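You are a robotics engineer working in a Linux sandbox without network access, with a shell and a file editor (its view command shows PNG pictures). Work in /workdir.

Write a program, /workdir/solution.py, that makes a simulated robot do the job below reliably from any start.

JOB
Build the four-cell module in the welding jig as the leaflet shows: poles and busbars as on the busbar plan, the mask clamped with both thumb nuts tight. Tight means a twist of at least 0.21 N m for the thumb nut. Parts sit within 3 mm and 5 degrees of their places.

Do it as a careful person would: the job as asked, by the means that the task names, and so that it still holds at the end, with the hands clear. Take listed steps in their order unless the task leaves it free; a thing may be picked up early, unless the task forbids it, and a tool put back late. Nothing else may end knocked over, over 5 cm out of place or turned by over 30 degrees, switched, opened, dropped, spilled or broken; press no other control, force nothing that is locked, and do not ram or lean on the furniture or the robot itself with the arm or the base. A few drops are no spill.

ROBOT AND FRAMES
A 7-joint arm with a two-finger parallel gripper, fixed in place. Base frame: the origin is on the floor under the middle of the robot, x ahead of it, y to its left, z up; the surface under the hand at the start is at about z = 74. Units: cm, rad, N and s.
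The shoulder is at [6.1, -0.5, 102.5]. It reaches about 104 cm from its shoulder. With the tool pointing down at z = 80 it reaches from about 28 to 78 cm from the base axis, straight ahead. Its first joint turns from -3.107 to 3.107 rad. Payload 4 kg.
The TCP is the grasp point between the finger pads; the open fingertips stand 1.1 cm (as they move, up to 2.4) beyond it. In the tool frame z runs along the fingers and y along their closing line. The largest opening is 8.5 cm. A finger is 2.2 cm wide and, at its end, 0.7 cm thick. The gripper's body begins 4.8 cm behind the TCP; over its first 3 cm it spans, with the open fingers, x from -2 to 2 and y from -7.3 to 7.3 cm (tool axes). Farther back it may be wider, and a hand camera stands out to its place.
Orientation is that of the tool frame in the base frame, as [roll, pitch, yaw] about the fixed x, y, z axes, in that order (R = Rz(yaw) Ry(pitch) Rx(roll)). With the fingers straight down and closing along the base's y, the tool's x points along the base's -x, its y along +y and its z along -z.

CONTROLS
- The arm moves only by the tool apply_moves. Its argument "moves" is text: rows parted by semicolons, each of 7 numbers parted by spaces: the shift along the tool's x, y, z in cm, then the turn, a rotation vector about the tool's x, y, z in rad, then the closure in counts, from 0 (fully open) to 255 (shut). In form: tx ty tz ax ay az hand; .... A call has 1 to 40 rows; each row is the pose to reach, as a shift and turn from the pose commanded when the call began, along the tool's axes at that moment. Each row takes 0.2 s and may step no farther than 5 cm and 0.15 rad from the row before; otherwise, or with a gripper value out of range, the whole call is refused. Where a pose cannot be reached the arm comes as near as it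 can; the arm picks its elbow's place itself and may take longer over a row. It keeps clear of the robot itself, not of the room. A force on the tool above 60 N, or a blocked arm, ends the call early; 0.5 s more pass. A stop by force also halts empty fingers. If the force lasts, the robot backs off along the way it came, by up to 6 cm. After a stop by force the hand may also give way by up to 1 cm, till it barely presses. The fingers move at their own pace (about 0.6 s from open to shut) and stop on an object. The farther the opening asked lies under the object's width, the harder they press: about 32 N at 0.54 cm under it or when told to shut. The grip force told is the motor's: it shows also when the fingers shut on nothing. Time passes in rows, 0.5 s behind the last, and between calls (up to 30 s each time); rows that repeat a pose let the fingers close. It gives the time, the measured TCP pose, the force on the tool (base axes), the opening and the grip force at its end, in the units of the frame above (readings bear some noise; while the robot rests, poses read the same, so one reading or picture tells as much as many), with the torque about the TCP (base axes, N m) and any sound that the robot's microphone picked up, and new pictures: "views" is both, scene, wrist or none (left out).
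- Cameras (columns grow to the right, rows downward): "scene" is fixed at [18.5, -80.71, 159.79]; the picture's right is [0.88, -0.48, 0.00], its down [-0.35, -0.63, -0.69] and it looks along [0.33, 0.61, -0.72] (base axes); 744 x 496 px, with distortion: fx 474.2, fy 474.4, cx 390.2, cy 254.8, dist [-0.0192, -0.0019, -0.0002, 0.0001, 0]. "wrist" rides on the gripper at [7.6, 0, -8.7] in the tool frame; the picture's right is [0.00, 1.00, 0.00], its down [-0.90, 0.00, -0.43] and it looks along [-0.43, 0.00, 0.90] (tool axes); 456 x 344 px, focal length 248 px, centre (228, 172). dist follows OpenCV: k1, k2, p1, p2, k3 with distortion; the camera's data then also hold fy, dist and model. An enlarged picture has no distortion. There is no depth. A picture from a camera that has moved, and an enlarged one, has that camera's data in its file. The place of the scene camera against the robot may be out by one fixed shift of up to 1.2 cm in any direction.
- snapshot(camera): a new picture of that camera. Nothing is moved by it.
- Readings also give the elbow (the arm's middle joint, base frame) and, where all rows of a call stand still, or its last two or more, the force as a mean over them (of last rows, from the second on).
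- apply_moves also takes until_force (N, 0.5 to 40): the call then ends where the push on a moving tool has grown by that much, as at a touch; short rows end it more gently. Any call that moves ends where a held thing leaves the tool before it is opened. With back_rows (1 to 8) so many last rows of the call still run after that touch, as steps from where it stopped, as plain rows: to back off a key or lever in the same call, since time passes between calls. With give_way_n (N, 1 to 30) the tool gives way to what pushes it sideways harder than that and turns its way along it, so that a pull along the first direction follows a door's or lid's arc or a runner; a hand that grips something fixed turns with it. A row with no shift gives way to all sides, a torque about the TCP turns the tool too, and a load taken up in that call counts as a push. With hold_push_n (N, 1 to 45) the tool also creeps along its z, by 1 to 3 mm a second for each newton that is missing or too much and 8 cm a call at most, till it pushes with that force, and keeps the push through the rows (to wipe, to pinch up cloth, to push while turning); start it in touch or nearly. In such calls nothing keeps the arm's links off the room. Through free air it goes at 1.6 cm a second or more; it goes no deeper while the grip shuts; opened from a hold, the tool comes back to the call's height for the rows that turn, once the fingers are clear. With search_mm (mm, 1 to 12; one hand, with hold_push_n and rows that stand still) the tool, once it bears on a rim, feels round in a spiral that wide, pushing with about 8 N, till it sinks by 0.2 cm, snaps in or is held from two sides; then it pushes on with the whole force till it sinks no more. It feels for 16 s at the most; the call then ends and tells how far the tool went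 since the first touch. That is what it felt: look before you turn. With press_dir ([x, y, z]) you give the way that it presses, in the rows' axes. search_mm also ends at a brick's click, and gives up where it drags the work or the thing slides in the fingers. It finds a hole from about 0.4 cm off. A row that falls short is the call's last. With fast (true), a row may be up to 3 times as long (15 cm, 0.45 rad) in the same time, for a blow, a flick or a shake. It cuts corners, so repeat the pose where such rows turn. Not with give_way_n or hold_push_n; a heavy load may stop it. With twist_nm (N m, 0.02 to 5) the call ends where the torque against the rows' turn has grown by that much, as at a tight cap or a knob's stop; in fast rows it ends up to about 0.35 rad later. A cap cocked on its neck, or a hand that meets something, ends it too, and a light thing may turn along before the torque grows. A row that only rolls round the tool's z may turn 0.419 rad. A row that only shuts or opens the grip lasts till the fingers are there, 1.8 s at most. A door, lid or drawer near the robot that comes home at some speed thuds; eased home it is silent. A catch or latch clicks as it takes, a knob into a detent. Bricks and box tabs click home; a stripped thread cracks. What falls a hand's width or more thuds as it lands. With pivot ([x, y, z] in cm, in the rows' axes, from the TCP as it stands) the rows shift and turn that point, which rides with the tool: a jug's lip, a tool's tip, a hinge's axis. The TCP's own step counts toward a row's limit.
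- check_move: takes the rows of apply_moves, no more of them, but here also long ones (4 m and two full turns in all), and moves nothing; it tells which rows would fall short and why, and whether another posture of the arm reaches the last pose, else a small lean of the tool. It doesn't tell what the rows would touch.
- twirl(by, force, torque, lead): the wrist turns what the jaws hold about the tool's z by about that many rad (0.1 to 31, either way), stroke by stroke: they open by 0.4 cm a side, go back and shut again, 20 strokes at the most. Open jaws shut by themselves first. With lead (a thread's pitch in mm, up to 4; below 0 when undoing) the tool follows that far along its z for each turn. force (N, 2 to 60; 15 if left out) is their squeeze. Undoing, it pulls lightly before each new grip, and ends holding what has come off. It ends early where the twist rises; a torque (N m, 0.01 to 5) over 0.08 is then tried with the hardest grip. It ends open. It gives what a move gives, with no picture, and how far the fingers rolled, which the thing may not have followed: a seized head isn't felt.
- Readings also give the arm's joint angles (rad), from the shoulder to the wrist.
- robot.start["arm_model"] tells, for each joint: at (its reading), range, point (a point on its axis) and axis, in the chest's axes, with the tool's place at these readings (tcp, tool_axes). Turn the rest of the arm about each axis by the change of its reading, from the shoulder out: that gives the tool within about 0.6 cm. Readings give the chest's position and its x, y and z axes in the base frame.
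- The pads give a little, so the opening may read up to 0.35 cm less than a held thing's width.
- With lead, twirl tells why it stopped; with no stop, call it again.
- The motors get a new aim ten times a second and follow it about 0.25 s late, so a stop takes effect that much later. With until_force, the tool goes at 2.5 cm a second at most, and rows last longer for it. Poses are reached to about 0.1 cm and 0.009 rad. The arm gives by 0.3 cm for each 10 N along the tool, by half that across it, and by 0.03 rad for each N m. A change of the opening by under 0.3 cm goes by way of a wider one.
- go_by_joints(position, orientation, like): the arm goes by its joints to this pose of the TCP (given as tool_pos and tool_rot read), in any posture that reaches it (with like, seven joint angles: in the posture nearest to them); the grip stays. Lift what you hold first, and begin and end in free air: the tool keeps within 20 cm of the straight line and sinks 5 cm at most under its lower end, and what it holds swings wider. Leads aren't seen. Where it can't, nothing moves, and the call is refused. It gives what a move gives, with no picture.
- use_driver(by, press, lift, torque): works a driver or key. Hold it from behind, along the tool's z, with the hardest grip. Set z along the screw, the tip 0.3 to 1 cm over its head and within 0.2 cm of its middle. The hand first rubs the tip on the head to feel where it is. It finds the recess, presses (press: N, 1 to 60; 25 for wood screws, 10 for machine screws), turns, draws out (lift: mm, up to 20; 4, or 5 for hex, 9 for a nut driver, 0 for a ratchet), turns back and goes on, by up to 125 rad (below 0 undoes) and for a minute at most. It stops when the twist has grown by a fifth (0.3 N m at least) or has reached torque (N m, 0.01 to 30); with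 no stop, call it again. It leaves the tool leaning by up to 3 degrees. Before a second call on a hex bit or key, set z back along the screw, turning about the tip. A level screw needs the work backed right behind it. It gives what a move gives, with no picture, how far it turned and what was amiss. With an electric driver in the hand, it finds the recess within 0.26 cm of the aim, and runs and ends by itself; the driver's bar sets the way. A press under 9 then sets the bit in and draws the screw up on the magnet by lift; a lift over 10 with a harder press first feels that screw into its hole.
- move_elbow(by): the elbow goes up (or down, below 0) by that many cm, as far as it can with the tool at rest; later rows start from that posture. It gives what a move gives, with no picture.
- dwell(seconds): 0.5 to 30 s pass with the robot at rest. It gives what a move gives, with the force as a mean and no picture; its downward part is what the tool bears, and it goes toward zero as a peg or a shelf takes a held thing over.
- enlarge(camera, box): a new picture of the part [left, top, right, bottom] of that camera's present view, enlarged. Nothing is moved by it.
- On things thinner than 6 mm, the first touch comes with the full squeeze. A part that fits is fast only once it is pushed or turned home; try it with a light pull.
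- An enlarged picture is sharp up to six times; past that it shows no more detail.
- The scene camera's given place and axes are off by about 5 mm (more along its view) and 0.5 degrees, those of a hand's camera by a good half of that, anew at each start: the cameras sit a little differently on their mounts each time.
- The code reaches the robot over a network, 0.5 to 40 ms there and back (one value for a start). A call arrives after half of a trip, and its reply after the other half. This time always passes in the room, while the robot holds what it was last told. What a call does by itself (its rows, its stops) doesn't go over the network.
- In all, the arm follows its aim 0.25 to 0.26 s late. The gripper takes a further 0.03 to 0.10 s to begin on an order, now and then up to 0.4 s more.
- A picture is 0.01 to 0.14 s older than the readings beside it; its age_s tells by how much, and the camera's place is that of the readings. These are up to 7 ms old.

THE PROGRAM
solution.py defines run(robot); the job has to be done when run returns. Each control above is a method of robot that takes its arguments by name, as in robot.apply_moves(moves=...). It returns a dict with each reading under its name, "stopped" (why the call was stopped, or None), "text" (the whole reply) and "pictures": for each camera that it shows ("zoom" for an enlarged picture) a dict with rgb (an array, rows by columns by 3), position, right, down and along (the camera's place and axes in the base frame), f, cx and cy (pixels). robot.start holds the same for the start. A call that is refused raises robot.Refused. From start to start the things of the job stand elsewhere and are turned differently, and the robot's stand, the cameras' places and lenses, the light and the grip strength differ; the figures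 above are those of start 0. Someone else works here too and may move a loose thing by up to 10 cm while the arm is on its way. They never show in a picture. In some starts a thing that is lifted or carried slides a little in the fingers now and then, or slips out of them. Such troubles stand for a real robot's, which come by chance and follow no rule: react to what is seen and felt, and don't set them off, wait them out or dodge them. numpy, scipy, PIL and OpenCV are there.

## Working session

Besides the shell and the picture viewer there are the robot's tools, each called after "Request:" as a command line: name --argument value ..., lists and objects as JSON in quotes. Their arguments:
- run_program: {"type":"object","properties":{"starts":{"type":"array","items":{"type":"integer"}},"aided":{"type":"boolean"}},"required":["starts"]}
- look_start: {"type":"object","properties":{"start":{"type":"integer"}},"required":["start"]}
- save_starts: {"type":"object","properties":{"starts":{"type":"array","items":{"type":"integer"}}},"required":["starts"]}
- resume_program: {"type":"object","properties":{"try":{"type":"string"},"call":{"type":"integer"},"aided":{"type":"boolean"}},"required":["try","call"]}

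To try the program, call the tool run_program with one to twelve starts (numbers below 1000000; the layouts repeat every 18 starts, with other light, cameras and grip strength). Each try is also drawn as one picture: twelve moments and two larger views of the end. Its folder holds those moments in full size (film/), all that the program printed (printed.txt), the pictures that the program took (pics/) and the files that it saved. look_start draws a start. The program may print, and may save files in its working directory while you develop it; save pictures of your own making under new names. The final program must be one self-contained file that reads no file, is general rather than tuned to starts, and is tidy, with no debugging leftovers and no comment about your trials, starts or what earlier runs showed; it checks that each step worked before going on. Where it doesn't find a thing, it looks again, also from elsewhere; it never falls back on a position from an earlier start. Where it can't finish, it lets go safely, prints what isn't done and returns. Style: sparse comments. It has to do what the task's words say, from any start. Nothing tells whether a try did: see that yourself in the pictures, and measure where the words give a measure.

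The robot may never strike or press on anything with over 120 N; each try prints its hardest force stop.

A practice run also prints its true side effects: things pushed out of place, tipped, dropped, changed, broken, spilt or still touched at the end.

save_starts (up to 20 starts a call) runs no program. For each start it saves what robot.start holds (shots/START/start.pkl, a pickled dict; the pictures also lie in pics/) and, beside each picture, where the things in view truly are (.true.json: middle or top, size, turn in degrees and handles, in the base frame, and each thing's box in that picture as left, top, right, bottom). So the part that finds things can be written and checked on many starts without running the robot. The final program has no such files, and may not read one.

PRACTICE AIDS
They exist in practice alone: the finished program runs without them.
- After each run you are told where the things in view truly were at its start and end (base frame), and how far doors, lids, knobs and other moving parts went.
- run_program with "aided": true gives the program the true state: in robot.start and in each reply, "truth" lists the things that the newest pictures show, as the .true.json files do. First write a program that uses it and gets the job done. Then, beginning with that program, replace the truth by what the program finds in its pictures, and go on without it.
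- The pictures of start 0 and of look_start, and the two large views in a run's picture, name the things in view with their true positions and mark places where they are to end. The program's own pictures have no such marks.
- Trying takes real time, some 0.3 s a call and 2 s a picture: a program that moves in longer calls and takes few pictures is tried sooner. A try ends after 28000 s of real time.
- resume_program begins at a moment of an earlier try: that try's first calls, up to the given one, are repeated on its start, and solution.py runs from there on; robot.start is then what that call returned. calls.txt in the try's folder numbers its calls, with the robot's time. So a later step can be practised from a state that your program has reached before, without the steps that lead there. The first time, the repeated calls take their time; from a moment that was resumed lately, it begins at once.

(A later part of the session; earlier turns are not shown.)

```bash
cd /workdir/dev; cat e_find.py f_bench.py
```

```text
# ---------------------------------------------------------------- finding things

TABLE_COLOUR = np.array([81.5, 118, 100])
GOOD_FIT = 0.42
HALF_TURN = pose(rotation=rot(PI * EZ))
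UPRIGHT, ON_FACE, ON_EDGE, INVERTED, LEANING = (rot(PI * v) for v in (0 * EZ, EY / 2, EX / 2, EX, -EY / 3))
ROLLED = [UPRIGHT, rot(0.85 * EX), ON_EDGE, INVERTED]
ASKEW = [rot(angle * axis) for axis in (EX, EY) for angle in (0.3, 0.6, 0.95, 1.28)]
END_OVER_END = pose(STACK_TOP * EZ, INVERTED)
ONE_HOLE_ON = [pose(3.08 * EX), pose(-3.08 * EX)]

# The other poses in which a shape shows nearly the same outline.
TWINS = {JIG: [HALF_TURN], PLATE: [END_OVER_END], CELL: [HALF_TURN, END_OVER_END, END_OVER_END @ HALF_TURN],
         COVER: ONE_HOLE_ON, MASK: ONE_HOLE_ON + [pose(3.2 * EZ, INVERTED)],
         **{shape: [pose(0.15 * EZ, INVERTED)] for shape in BUSBARS}}

# How to look for a shape: the colour at its middle, the ways it may rest, the heights above the table that it
# may rest at, and the steps of the search in place and in yaw.
Look = collections.namedtuple("Look", "colour rests levels step yaw_step")
LOOKS = {
    JIG: Look(None, [UPRIGHT], (0,), 2, 0.15),
    RACK: Look(METAL, [UPRIGHT], (0,), 2, 0.1),
    TRAY: Look(METAL, [UPRIGHT], (0,), 2, 0.1),
    LEAFLET: Look(None, [LEANING], (-3.6,), 1.6, 0.08),
    PLAN: Look(None, [LEANING], (-3.6,), 1.6, 0.1),
    CELL: Look(BLUE, [UPRIGHT, ON_FACE, ON_EDGE], (0, 1), 1, 0.26),
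    PLATE: Look(BLACK, [UPRIGHT, ON_FACE, ON_EDGE], (0, 1), 1, 0.26),
    SEPARATOR: Look(CREAM, [UPRIGHT, ON_FACE], (0, 0.8), 1, 0.2),
    COVER: Look(ORANGE, [UPRIGHT], (0.4, 1.8), 1, 0.1),
    MASK: Look(METAL, [UPRIGHT, INVERTED], (0.6,), 1, 0.07),
    NUT: Look(BRASS, ROLLED, (0, 0.8), 0.7, 0.5),
    LINK: Look(EDGY, ROLLED, (0, 0.8, 1.8), 0.5, 0.26),
    RED_BAR: Look(COPPER, ROLLED, (0, 0.8, 1.8), 0.5, 0.26),
    BLACK_BAR: Look(COPPER, ROLLED, (0, 0.8, 1.8), 0.5, 0.26),
}


def balance(views):
    """Takes the green of the table as the reference for all colours."""
    pixels = np.vstack([view.rgb[::4, ::4].reshape(-1, 3) for view in views]).astype(float)
    red, green, blue = pixels.T
    table = (green > 1.2 * red) & (green > 1.05 * blue) & (green > 40)
    if table.sum() < 500:
        raise Trouble("the table is not in sight")
    View.gain = TABLE_COLOUR / np.median(pixels[table], axis=0)


def ramp(value, zero, one):
    return np.clip((value - zero) / (one - zero), 0, 1)


def colour_maps(view):
    """For each colour how well each pixel matches it; the layer OPEN tells where the hand is not in the way."""
    if "colours" not in view.cache:
        rgb = (cv2.GaussianBlur(view.rgb, (0, 0), 0.5) * View.gain).astype(np.float32)
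        light = rgb.max(2)
        warm, cool = (np.log((rgb[..., k] + 8) / (rgb[..., 1] + 8)) for k in (0, 2))
        grey = ramp(np.abs(warm), 0.16, 0.08)
        glare = ramp(view.rgb[..., 0].astype(np.float32), 205, 235)
        maps = [None] * (OPEN + 1)
        maps[GREEN] = ramp(warm, -0.15, -0.25) * ramp(cool, 0.06, -0.02)
        maps[BLUE] = ramp(cool, 0.08, 0.2) * ramp(warm, -0.15, -0.3)
        maps[RED] = ramp(warm, 0.22, 0.4) * ramp(cool / np.maximum(warm, 0.1), -0.6, -0.35)
        maps[BLACK] = ramp(light, 100, 55) * ramp(warm, -0.27, -0.16) * ramp(warm, 0.45, 0.25) * ramp(cool, 0.2, 0.1)
        maps[CREAM] = grey * ramp(cool, -0.025, -0.055) * ramp(cool, -0.26, -0.18) * ramp(light, 40, 65)
        maps[ORANGE] = ramp(warm, 0.25, 0.4) * ramp(cool, -0.15, -0.3)
        maps[METAL] = grey * ramp(np.abs(cool), 0.12, 0.06) * ramp(light, 45, 80)
        maps[BRASS] = ramp(cool, -0.2, -0.36) * ramp(warm, -0.25, -0.1) * ramp(warm / np.minimum(cool, -0.1), -0.75, -0.5)
        maps[BRASS] = np.maximum(maps[BRASS], 0.5 * glare * ramp(warm, 0.2, 0.1))
        maps[COPPER] = np.maximum(ramp(warm, 0.08, 0.2) * ramp(cool, -0.03, -0.12), 0.8 * glare * ramp(cool, 0.08, 0.02))
        maps[WHITE] = grey * ramp(np.abs(cool + 0.03), 0.16, 0.1) * ramp(light, 90, 130)
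        maps[HOLE] = ramp(light / cv2.dilate(light, np.ones((7, 7), np.uint8)), 0.85, 0.6)
        maps[DARK] = ramp(light, 150, 90) * ramp(np.abs(warm), 0.3, 0.2)
        maps[SHINY] = ramp(warm, 0.18, 0.1) * ramp(np.abs(cool + 0.06), 0.2, 0.13) * (1 - 0.3 * maps[GREEN])
        steps = cv2.morphologyEx(view.smooth(), cv2.MORPH_GRADIENT, np.ones((7, 7), np.uint8))
        maps[EDGY] = ramp(steps.max(2), 10, 30)
        grid = np.stack(np.meshgrid(*(np.arange(2, n, 4.0) for n in view.size)), -1)
        far = view.eye + 30 * view.rays(grid.reshape(-1, 2))
        free = ~blocked(far, view.eye, hand_shape(view.opening), view.tool, 0.1).reshape(grid.shape[:2])
        maps[OPEN] = cv2.resize(free.astype(np.float32), tuple(view.size), interpolation=cv2.INTER_NEAREST)
        view.cache["colours"] = np.round(255 * np.stack(maps)).astype(np.uint8).reshape(len(maps), -1)
    return view.cache["colours"]


def edge_maps(view, blur):
    """The picture's edges as doubled-angle vectors, spread by so many pixels."""
    if "edges" not in view.cache:
        dx, dy = (cv2.Sobel(view.smooth(), cv2.CV_32F, k, 1 - k, scale=1 / 8) for k in (1, 0))
        doubled = np.sum(dx * dx - dy * dy, 2) + 2j * np.sum(dx * dy, 2)
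        strength = np.sqrt(np.abs(doubled)).astype(np.float32)
        angle = np.angle(doubled) / 2
        grid = np.stack(np.meshgrid(*(np.arange(n) for n in view.size)), -1)
        step = np.stack([np.cos(angle), np.sin(angle)], -1)
        crest = (strength >= sample(strength, grid + step)) & (strength > sample(strength, grid - step))
        view.cache["edges"] = (crest * ramp(strength, 1.5, 6) * np.exp(2j * angle)).astype(np.complex64)
    if blur not in view.cache:
        pair = view.cache["edges"].view(np.float32).reshape(view.size[1], view.size[0], 2)
        view.cache[blur] = (cv2.GaussianBlur(pair, (0, 0), blur) * (2.5 * blur)).view(np.complex64).ravel()
    return view.cache[blur]


def look_up(view, local):
    """Flat pixel indices of points in the camera's frame, and how far each can be seen."""
    scale = np.float32(view.f) / np.maximum(local[..., 2], 1)
    u, v = (np.floor(local[..., k] * scale + np.float32(view.centre[k] + 0.5)).astype(np.int32) for k in (0, 1))
    inside = (u >= 0) & (u < view.size[0]) & (v >= 0) & (v < view.size[1]) & (local[..., 2] > 3)
    index = (v * view.size[0] + u) * inside
    return index, inside & (colour_maps(view)[OPEN][index] > 0)


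def without(view, bodies):
    """A copy of the view in which the pixels that these bodies account for do not count."""
    rest, maps = copy.copy(view), colour_maps(view).copy()
    for body in bodies:
        pixels, depth = view.project(apply(body.T, body.shape.corners + 0.1 * np.sign(body.shape.corners - body.shape.middle)))
        if depth.min() > 3:
            cv2.fillConvexPoly(maps[OPEN].reshape(view.size[::-1]), cv2.convexHull(np.round(pixels).astype(np.int32)), 0)
    rest.cache = {**view.cache, "colours": maps}
    return rest


def votes(points, views, colour, screens=()):
    """The share of views in which each point shows that colour."""
    total, count = 0, 0.5
    for view in views:
        index, seen = look_up(view, apply(inv(view.pose), points))
        for body in screens:
            seen[seen] = ~blocked(points[seen], view.eye, body.shape, body.T, 0.0)
        total, count = total + seen * (colour_maps(view)[colour][index] / 255), count + seen
    return total / count


def redness(T, views):
    """How red the top of a cell at this pose is beside its positive pole."""
    spots = CELL.spots[(CELL.spots[:, 6] == RED) & (CELL.spots[:, 5] > 0)]
    return votes(apply(T, spots[:, :3]), views, RED).mean()


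def thinned(rows, count):
    return rows[np.random.default_rng(0).permutation(len(rows))[:count]].astype(np.float32)


def rate(shape, poses, views, spread, count=60):
    """How well the shape, at each of many poses, explains the colours and the edges in the views."""
    spots = thinned(shape.spots, count)
    rows = thinned(shape.rows[(shape.rows[:, 13] >= 0.5) & (shape.rows[:, 14] == 0)], count)
    corners = rows[:, :3] - 0.3 * rows[:, 12:13] * (rows[:, 6:9] + rows[:, 9:12])
    colours = spots[:, 6].astype(int)
    sums = np.zeros((4, len(poses)))
    for view in views:
        local = (inv(view.pose) @ poses).astype(np.float32)
        middle = local[:, :3, :3] @ shape.middle + local[:, :3, 3]
        near = np.all(np.abs(middle[:, :2]) < middle[:, 2:] * view.size / 2 / view.f + shape.radius * 0.6, axis=1)
        if not near.any():
            continue
        R, t = local[near, :3, :3].transpose(0, 2, 1), local[near, None, :3, 3]
        eye = -np.einsum("nij,nj->ni", R, t[:, 0])
        distance = np.linalg.norm(middle[near], axis=1)[:, None].astype(np.float32)

        def facing(points, normals):
            return (eye @ normals.T - np.sum(points * normals, 1)) / distance

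        index, seen = look_up(view, spots[:, :3] @ R + t)
        weight = seen * ramp(facing(spots[:, :3], spots[:, 3:6]), 0.05, 0.4)
        sums[0, near] += np.sum(weight * colour_maps(view)[colours, index], 1) / 255
        sums[1, near] += weight.sum(1)

        points, tangents = corners @ R + t, rows[:, 3:6] @ R
        index, seen = look_up(view, points)
        a, b = facing(corners, rows[:, 6:9]), facing(corners, rows[:, 9:12])
        crease = (np.minimum(a, b) > 0) & (np.sum(rows[:, 6:9] * rows[:, 9:12], 1) < 0.9)
        weight = seen * (np.maximum(a, b) > 0.1) * np.where(crease, np.float32(0.3), np.float32(1))
        along = tangents[..., :2] * points[..., 2:] - points[..., :2] * tangents[..., 2:]
        along = along[..., 0] - 1j * along[..., 1]
        blur = float(np.clip(np.round(spread * view.f / np.median(distance)), 1, 9))
        match = -(edge_maps(view, blur)[index] * along ** 2).real / (np.abs(along) ** 2 + 1e-6)
        sums[2, near] += np.sum(weight * np.clip(match, 0, 1), 1)
        sums[3, near] += weight.sum(1)
    return sums[0] / (sums[1] + 0.1 * len(spots)), sums[2] / (sums[3] + 0.1 * len(rows))


def merit(shape, poses, views, spread, count=60):
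    colour, edges = rate(shape, poses, views, spread, count)
    return colour * (0.15 + edges)


def placed(shape, middles, rotations):
    poses = np.tile(np.eye(4), (len(middles), 1, 1))
    poses[:, :3, :3] = rotations
    poses[:, :3, 3] = middles - poses[:, :3, :3] @ shape.middle
    return poses


def climb(shape, T, views, sizes, rounds=5):
    """Improves a pose by trying random changes of shrinking size."""
    random = np.random.default_rng(1)
    for shrink in 0.68 ** np.arange(rounds):
        change = random.normal(size=(90, 6)) * sizes * shrink
        change[0] = 0
        poses = placed(shape, apply(T, shape.middle) + change[:, :3],
                       Rotation.from_rotvec(change[:, 3:]).as_matrix() @ T[:3, :3])
        scores = merit(shape, poses, views, 0.6 * sizes[0] * shrink ** 0.5, 110)
        best = np.argsort(-scores)[:6]
        T = placed(shape, apply(T, shape.middle) + change[best, :3].mean(0, keepdims=True),
                   rot(change[best, 3:].mean(0)) @ T[:3, :3])[0]
    return T, scores[best].mean()


def colour_share(body, views, scene):
    """How much of what should be seen of the body shows its colours."""
    spots = body.shape.spots
    total, count = 0.0, 0.5 + 0.02 * len(spots)
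    for view in views:
        T = body.seen_from(view)
        points, normals = apply(T, spots[:, :3]), spots[:, 3:6] @ T[:3, :3].T
        weight = ramp(np.sum(unit(view.eye - points) * normals, 1), 0.05, 0.4)
        index, seen = look_up(view, apply(inv(view.pose), points))
        weight *= seen & in_sight(points, view, [other for other in scene if other is not body])
        total += weight @ colour_maps(view)[spots[:, 6].astype(int), index] / 255
        count += weight.sum()
    return total / count


def supports(point, scene):
    """The heights that a part could rest at below this point."""
    tops, bare = [], True
    for base in (body for body in scene if body.shape in (JIG, RACK, TRAY)):
        inset = np.min((base.shape.blocks[0, 3:6] - np.abs(apply(inv(base.T), point) - base.shape.blocks[0, :3]))[:2])
        tops += [base.T[2, 3] + rise for rise in ((0, 1) if base.shape is TRAY else (0,)) if inset > -1]
        bare &= inset < 1
    return tops + [body.T[2, 3] for body in scene if body.shape is TABLE and bare]


def settle(body, views, scene, reaches=(0.5, 0.25, 0.12), slack=FREE):
    """Fits the body's edges, level if that does as well; its score then also reflects its colours."""
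    shape, scene = body.shape, [other for other in scene if other is not body]
    fit([body], views, scene, reaches, slack)
    twins = [Body(shape, body.T @ twin) for twin in TWINS.get(shape, ())]
    twins = [twin for twin in twins if twin.T[2, 2] > (-0.3 if shape in BUSBARS else -0.9) or shape is MASK]
    if twins:
        for twin in [body] + twins:
            fit([twin], views, scene, reaches[-2:], slack)
        best = max([body] + twins, key=lambda twin: colour_share(twin, views, scene) + 0.02 * (twin is body)
                   + 0.6 * (twin.score - 0.4) * min(twin.evidence / (body.evidence + 3), 1.2))
        if best is not body:
            body.T = best.T
            fit([body], views, scene, reaches[1:], slack)
    if shape is NUT:
        for centre in (0.84, 1.14):
            twin = Body(NUT, body.T @ pose(2 * centre * EZ, INVERTED))
            fit([twin], views, scene, reaches, FREE)
            if twin.score > body.score + 0.04:
                body.T, body.score = twin.T, twin.score
                break
    k = np.argmax(np.abs(body.T[2, :3]))
    tilt = aligning(body.T[:3, k] * np.sign(body.T[2, k]), EZ)
    if np.linalg.norm(tilt) < min(0.9 / shape.radius, 0.4):
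        slotted = (shape, k) == (SEPARATOR, 2)
        level = Body(shape, turned(body.T, tilt * (not slotted), body.middle))
        drop = min([top - lowest(shape, level.T) for top in supports(body.middle, scene)] + [1], key=abs)
        borne = abs(drop) < 0.45 and shape in STOCK
        level.T[2, 3] += drop * (abs(drop) < 0.45)
        fit([level], views, scene, reaches[1:],
            (RESTING if borne else LEVEL) + slotted * np.array([0, 0, 0, 0.06, 0.06, 0]))
        if level.score > body.score - (0.07 if borne else 0.04):
            body.T, body.score = level.T, level.score
    share = colour_share(body, views, scene)
    if shape in (RED_BAR, BLACK_BAR):
        rival = Body(BLACK_BAR if shape is RED_BAR else RED_BAR, body.T)
        share = max(share, 0.35) * (share >= colour_share(rival, views, scene))
    body.score *= share ** 0.5


def between_pads(shape, poses, opening):
    """For each pose in the tool frame, whether the pads could hold the part there."""
    return clearance(shape, poses, [Body(PADS, pose(tip_reach(opening) * EZ))]) < -0.1


def slid_poses(shape, T, view, square):
    """The likeliest poses, in the tool frame, of a part that may have slid or swung between the pads."""
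    pads = (tip_reach(view.opening) - 1) * EZ
    rolls = (0,) if square else np.arange(-3, 4) * 0.08
    tilted = [turned(turned(T, roll * EX, pads), pitch * EY, pads) for pitch in np.arange(-12, 13) * 0.06 for roll in rolls]
    shifts = np.array(list(itertools.product(np.arange(-7, 8) * 0.3, [0], np.arange(-3, 12) * 0.3)))
    poses = np.repeat(tilted, len(shifts), 0)
    poses[:, :3, 3] += np.tile(shifts, (len(tilted), 1))
    poses = poses[between_pads(shape, poses, view.opening)]
    poses = poses[np.argsort(-merit(shape, view.tool @ poses, [view], 0.2, 120))]
    best = list(poses[np.abs(poses[:, :3, :3] - T[:3, :3]).max((1, 2)) < 0.01][:3])
    for P in poses[:200]:
        if len(best) < 7 and all(np.dot(gap(P, other), (1, 4)) > 0.7 for other in best):
            best.append(P)
    return best


def levelled(T, height=None):
    """The nearest upright pose."""
    position = T[:3, 3] if height is None else [T[0, 3], T[1, 3], height]
    return pose(position, rot(aligning(T[:3, 2], EZ)) @ T[:3, :3])


def skyline(places, ground, bodies):
    """How high above the table the bodies stand at each place."""
    heights = np.zeros(len(places))
    for body in bodies:
        blocks, up = body.shape.blocks, body.T[2, :3] + 1e-9
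        start = apply(inv(body.T), np.column_stack([places, np.full(len(places), ground)]))[:, None] - blocks[:, :3]
        a, b = (-blocks[:, 3:6] - start) / up, (blocks[:, 3:6] - start) / up
        enter, leave = np.minimum(a, b).max(2), np.maximum(a, b).min(2)
        heights = np.maximum(heights, np.max(leave * (enter < leave), axis=1))
    return heights


def seed_poses(shape, views, places, ground, obstacles, tumbled):
    """Likely poses of the shape, the likeliest first. One that has tumbled may lean, or lie on top of things."""
    look = LOOKS[shape]
    parts = [body for body in obstacles if body.shape in STOCK]
    ways = list(itertools.product(look.rests, look.levels))
    if tumbled:
        tops = skyline(places, ground, obstacles)
        ways = list(itertools.product(ASKEW + [rot(2.7 * EY)] * (shape in BUSBARS), (0.4,)))
        ways += itertools.product(look.rests + ASKEW[::2], [np.where(tops > 1.1, tops, -10)])
    seeds = []
    for rest, level in ways:
        span = 0.7 if rest is LEANING else PI / 2 if abs(rest[2, 2]) > 0.99 else PI
        yaws = Rotation.from_rotvec(np.arange(-span, span - 0.01, look.yaw_step)[:, None] * EZ).as_matrix()
        height = ground + level + np.abs(rest[2]) @ (shape.high - shape.low) / 2
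        middles = np.column_stack([places, np.broadcast_to(height, len(places))])
        middles = middles[middles[:, 2] > ground - 3]
        dots = placed(DOT, middles, UPRIGHT)
        middles = middles[(clearance(DOT, dots, obstacles, 0) > -0.5) & (clearance(DOT, dots, parts, 1) > 0.2)]
        if look.colour is not None:
            around = [0.9 * heading(k * PI / 4) - 0.3 * EZ for k in range(8)] if look.colour == COPPER else [0]
            vote = np.max([votes(middles + step, views, look.colour, parts) for step in around], axis=0)
            keep = np.argsort(-vote)[:4000 if look.colour in (METAL, EDGY) else 700]
            middles = middles[keep[vote[keep] > (0.1 if look.colour == BLUE else 0.3)]]
        seeds.append(placed(shape, np.repeat(middles, len(yaws), 0), np.tile(yaws @ rest, (len(middles), 1, 1))))
    seeds = np.concatenate(seeds)
    for count, keep in ((20, 10000), (70, 2500)):
        scores = np.concatenate([merit(shape, part, views, 0.6 * look.step, count)
                                 for part in np.array_split(seeds, len(seeds) // 5000 + 1)])
        seeds = seeds[np.argsort(-scores)[:keep]]
    return seeds[clearance(shape, seeds, obstacles, 0) > -0.5 - 0.5 * look.step]


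def overlaps(body, others):
    thickness = np.min(body.shape.high - body.shape.low)
    return any(clearance(body.shape, body.T, [other])[0] < -min(0.5, thickness / 3 if other.shape is body.shape else 1)
               for other in others)


def seek(shape, count, views, places, ground, scene, good=GOOD_FIT, tumbled=False, doubts=()):
    """Up to so many bodies of this shape, with their middles near some of the places (x, y).

    Where a part was looked for in vain before (`doubts`), it takes a clearer fit.
    """
    step, yaw_step = LOOKS[shape].step, LOOKS[shape].yaw_step
    obstacles = [body for body in scene if body.shape is not TABLE]
    decoys = [body for body in scene if body.shape in (COVER, MASK) and shape in SMALL and not tumbled]
    views = [without(view, decoys) for view in views] if decoys else views
    seeds = seed_poses(shape, views, places, ground, obstacles, tumbled)
    tilt = 0.02 if step > 1 else 0.1 if tumbled else 0.07
    sizes = np.r_[0.6 * step, 0.6 * step, 0.3, tilt, tilt, 0.5 * yaw_step]
    found, tried = [], []
    while len(found) < count:
        climbed = []
        while len(seeds) and len(climbed) < 10:
            climbed.append(climb(shape, seeds[0], views, sizes))
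            middles = seeds[:, :3, :3] @ shape.middle + seeds[:, :3, 3]
            alike = np.abs(np.einsum("nij,ij->nj", seeds[:, :3, :3], seeds[0, :3, :3]))[:, 2 * (shape is NUT):].min(1) > 0.85
            seeds = seeds[(np.linalg.norm(middles - middles[0], axis=1) > 2.2 * step) | ~alike]
        for T, _ in sorted(climbed, key=lambda pair: -pair[1])[:5]:
            tried.append(Body(shape, T))
            settle(tried[-1], views, scene + found, (0.6 * step, 0.3 * step, 0.12))
            if any(doubt.shape is shape and np.linalg.norm(doubt.middle - tried[-1].middle) < 1.5 for doubt in doubts):
                tried[-1].score -= 0.12
        tried = [body for body in tried if body.score > good and not overlaps(body, obstacles + found)]
        if not tried:
            return found and found + seek(shape, count - len(found), views, places, ground, scene + found, good,
                                          tumbled, doubts)
        found.append(max(tried, key=lambda body: body.score))
        tried.remove(found[-1])
        seeds = seeds[clearance(shape, seeds, found[-1:], 0) > -0.1]
    return found


# ---------------------------------------------------------------- what stands on the table

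TABLE_HEIGHT = 74.0
BESIDE_JIG = {TRAY: (-3.5, -30.5, -0.4), RACK: (-2.5, 30, -0.4)}


class Bench:
    """The fixtures and the parts, where they were last seen."""

    def __init__(self):
        self.table = Body(TABLE, pose([50, 0, TABLE_HEIGHT]))
        self.jig = self.tray = self.rack = self.border = None
        self.fixtures, self.loose, self.mounted, self.doubts = [self.table], [], [], []

    @property
    def ground(self):
        return self.table.T[2, 3]

    def scene(self, but=None):
        return [body for body in self.fixtures + self.loose + self.mounted if body is not but]

    def holder(self, shape):
        return self.rack if shape in (SEPARATOR, CELL, PLATE) else self.tray

    def inset(self, places):
        """How far within the table's border each place lies."""
        sides = unit(np.roll(self.border, -1, 0) - self.border)
        within = places[:, None] - self.border
        return np.min(sides[:, 0] * within[..., 1] - sides[:, 1] * within[..., 0], axis=1)

    def places(self, step, centre=None, radius=None, beyond=1.5):
        """A grid of places on the table, or on the part of it round a centre."""
        low, high = self.border.min(0) - beyond, self.border.max(0) + beyond
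        grid = np.stack(np.meshgrid(*(np.arange(a, b, step) for a, b in zip(low, high))), -1).reshape(-1, 2)
        if centre is None:
            centre, radius = np.zeros(2), 93 + beyond
        grid = grid[np.linalg.norm(grid - centre[:2], axis=1) < radius]
        return grid[self.inset(grid) > -beyond]

    def align(self, bodies, views, reaches, slack, good):
        """Fits fixtures together with the camera's seat on the hand, from other guesses too if the jig fits badly."""
        guess, poses = View.fix, [body.T for body in bodies]
        for shift in (0 * EX, 0.6 * EX, -0.6 * EX, 0.6 * EY, -0.6 * EY):
            View.fix = shifted(guess, shift)
            for body, T in zip(bodies, poses):
                body.T = T
            fit(bodies, views, self.scene(), reaches, slack, calibrate=True)
            if self.jig.score > good:
                return
        View.fix = np.eye(4)
        raise Trouble("the jig is not clearly in sight")

    def find_fixtures(self, views):
        balance(views)
        self.fixtures, self.loose = [self.table], []
        grid = np.array(list(itertools.product(range(10, 96), range(-90, 91), [self.ground])))
        green = (votes(grid, views, GREEN) > 0.55).reshape(86, 181).astype(np.uint8)
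        green = cv2.morphologyEx(green, cv2.MORPH_OPEN, np.ones((3, 3), np.uint8)).ravel() > 0
        self.border = cv2.convexHull(grid[green, :2].astype(np.float32))[:, 0].astype(float)
        found = seek(JIG, 1, views, self.places(2), self.ground, [], 0.2)
        if not found:
            raise Trouble("the jig is not in sight")
        self.jig = Body(JIG, levelled(found[0].T, self.ground + 1.2))
        self.align([self.jig], views, (2, 1.4, 1, 0.5, 0.25), LEVEL, 0.5)
        self.tray, self.rack = (Body(shape, self.jig.T @ pose(place)) for shape, place in BESIDE_JIG.items())
        self.fixtures = [self.table, self.jig, self.tray, self.rack]
        for body in (self.tray, self.rack):
            fit([body], views, self.fixtures, (1.5, 0.7, 0.3), LEVEL)
            if body.score < 0.4:
                for found in seek(body.shape, 1, views, self.places(2), self.ground, self.scene(body), 0.3):
                    body.T = levelled(found.T, self.ground + 0.8)
        fit(self.fixtures[1:], views, self.fixtures, (0.5, 0.25), LEVEL, calibrate=True)
        for shape, side in ((LEAFLET, 1), (PLAN, -1)):
            places = self.places(LOOKS[shape].step, beyond=20)
            behind, left = (places - self.jig.T[:2, 3] - [10, -10]).T
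            self.fixtures += seek(shape, 1, views, places[(behind > 0) & (side * left > 0)], self.ground, self.fixtures, 0.3)
        # The table stands with its left end to a wall.
        self.fixtures.append(Body(WALL, pose([0, self.border[:, 1].max() + 2.5, self.ground])))

    def exposure(self, body, views):
        """The largest share of the body that one of the views shows."""
        points = apply(body.T, body.shape.spots[:, :3])
        return max(in_sight(points, view, self.scene(body)).mean() for view in views)

    def confirm(self, body, views):
        """Refits the body to fresh views; tells whether it is still there."""
        near = climb(body.shape, body.T, views, np.array([0.6, 0.6, 0.05, 0.02, 0.02, 0.15]))[0]
        tries = [Body(body.shape, T) for T in (body.T.copy(), near)]
        for fresh in tries:
            settle(fresh, views, self.scene(body), slack=np.array([0.5, 0.5, 0.15, 0.06, 0.06, 0.1]))
        fresh = tries[int(tries[1].score > tries[0].score + 0.05)]
        if body.shape is NUT:
            fresh.T[:3, :3] = rot(aligning(body.T[:3, 2], fresh.T[:3, 2])) @ body.T[:3, :3]
        if fresh.score >= GOOD_FIT:
            body.T, body.score = fresh.T, fresh.score
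        return fresh.score >= GOOD_FIT

    def review(self, views, bodies):
        """Forgets those of the bodies that the views should show and do not."""
        for body in list(bodies):
            if self.exposure(body, views) > 0.6 and not self.confirm(body, views):
                self.forget(body)

    def review_signs(self, views):
        """Finds anew a sign that no longer stands where it did."""
        for sign in [body for body in self.fixtures if body.shape in (LEAFLET, PLAN) and self.exposure(body, views) > 0.5]:
            old = Body(sign.shape, sign.T)
            settle(old, views, self.scene(sign), slack=RESTING)
            if old.score < 0.5:
                places = self.places(LOOKS[sign.shape].step, sign.middle, 12, 30)
                for found in seek(sign.shape, 1, views, places, self.ground, self.fixtures[:4], max(old.score + 0.15, 0.5)):
                    sign.T = found.T

    def mount(self, body):
        self.loose.remove(body)
        self.mounted.append(body)
        if body.shape is not NUT:
            body.T = body.seat

    def forget(self, body):
        self.loose.remove(body)
        self.doubts.append(body)

    def missing(self, shape):
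        return STOCK[shape] - sum(body.shape is shape for body in self.loose + self.mounted)

    def lacking(self, shapes):
        return [shape for shape in shapes if self.missing(shape) > 0]

    def find_parts(self, shapes, views, centre=None, radius=None, tumbled=False, beyond=1.5):
        """Looks for those parts of these shapes that are not accounted for."""
        for shape in self.lacking(shapes):
            places = self.places(LOOKS[shape].step, centre, radius, beyond)
            self.loose += seek(shape, self.missing(shape), views, places, self.ground, self.scene(),
                               GOOD_FIT + 0.05 * tumbled, tumbled, self.doubts)
```

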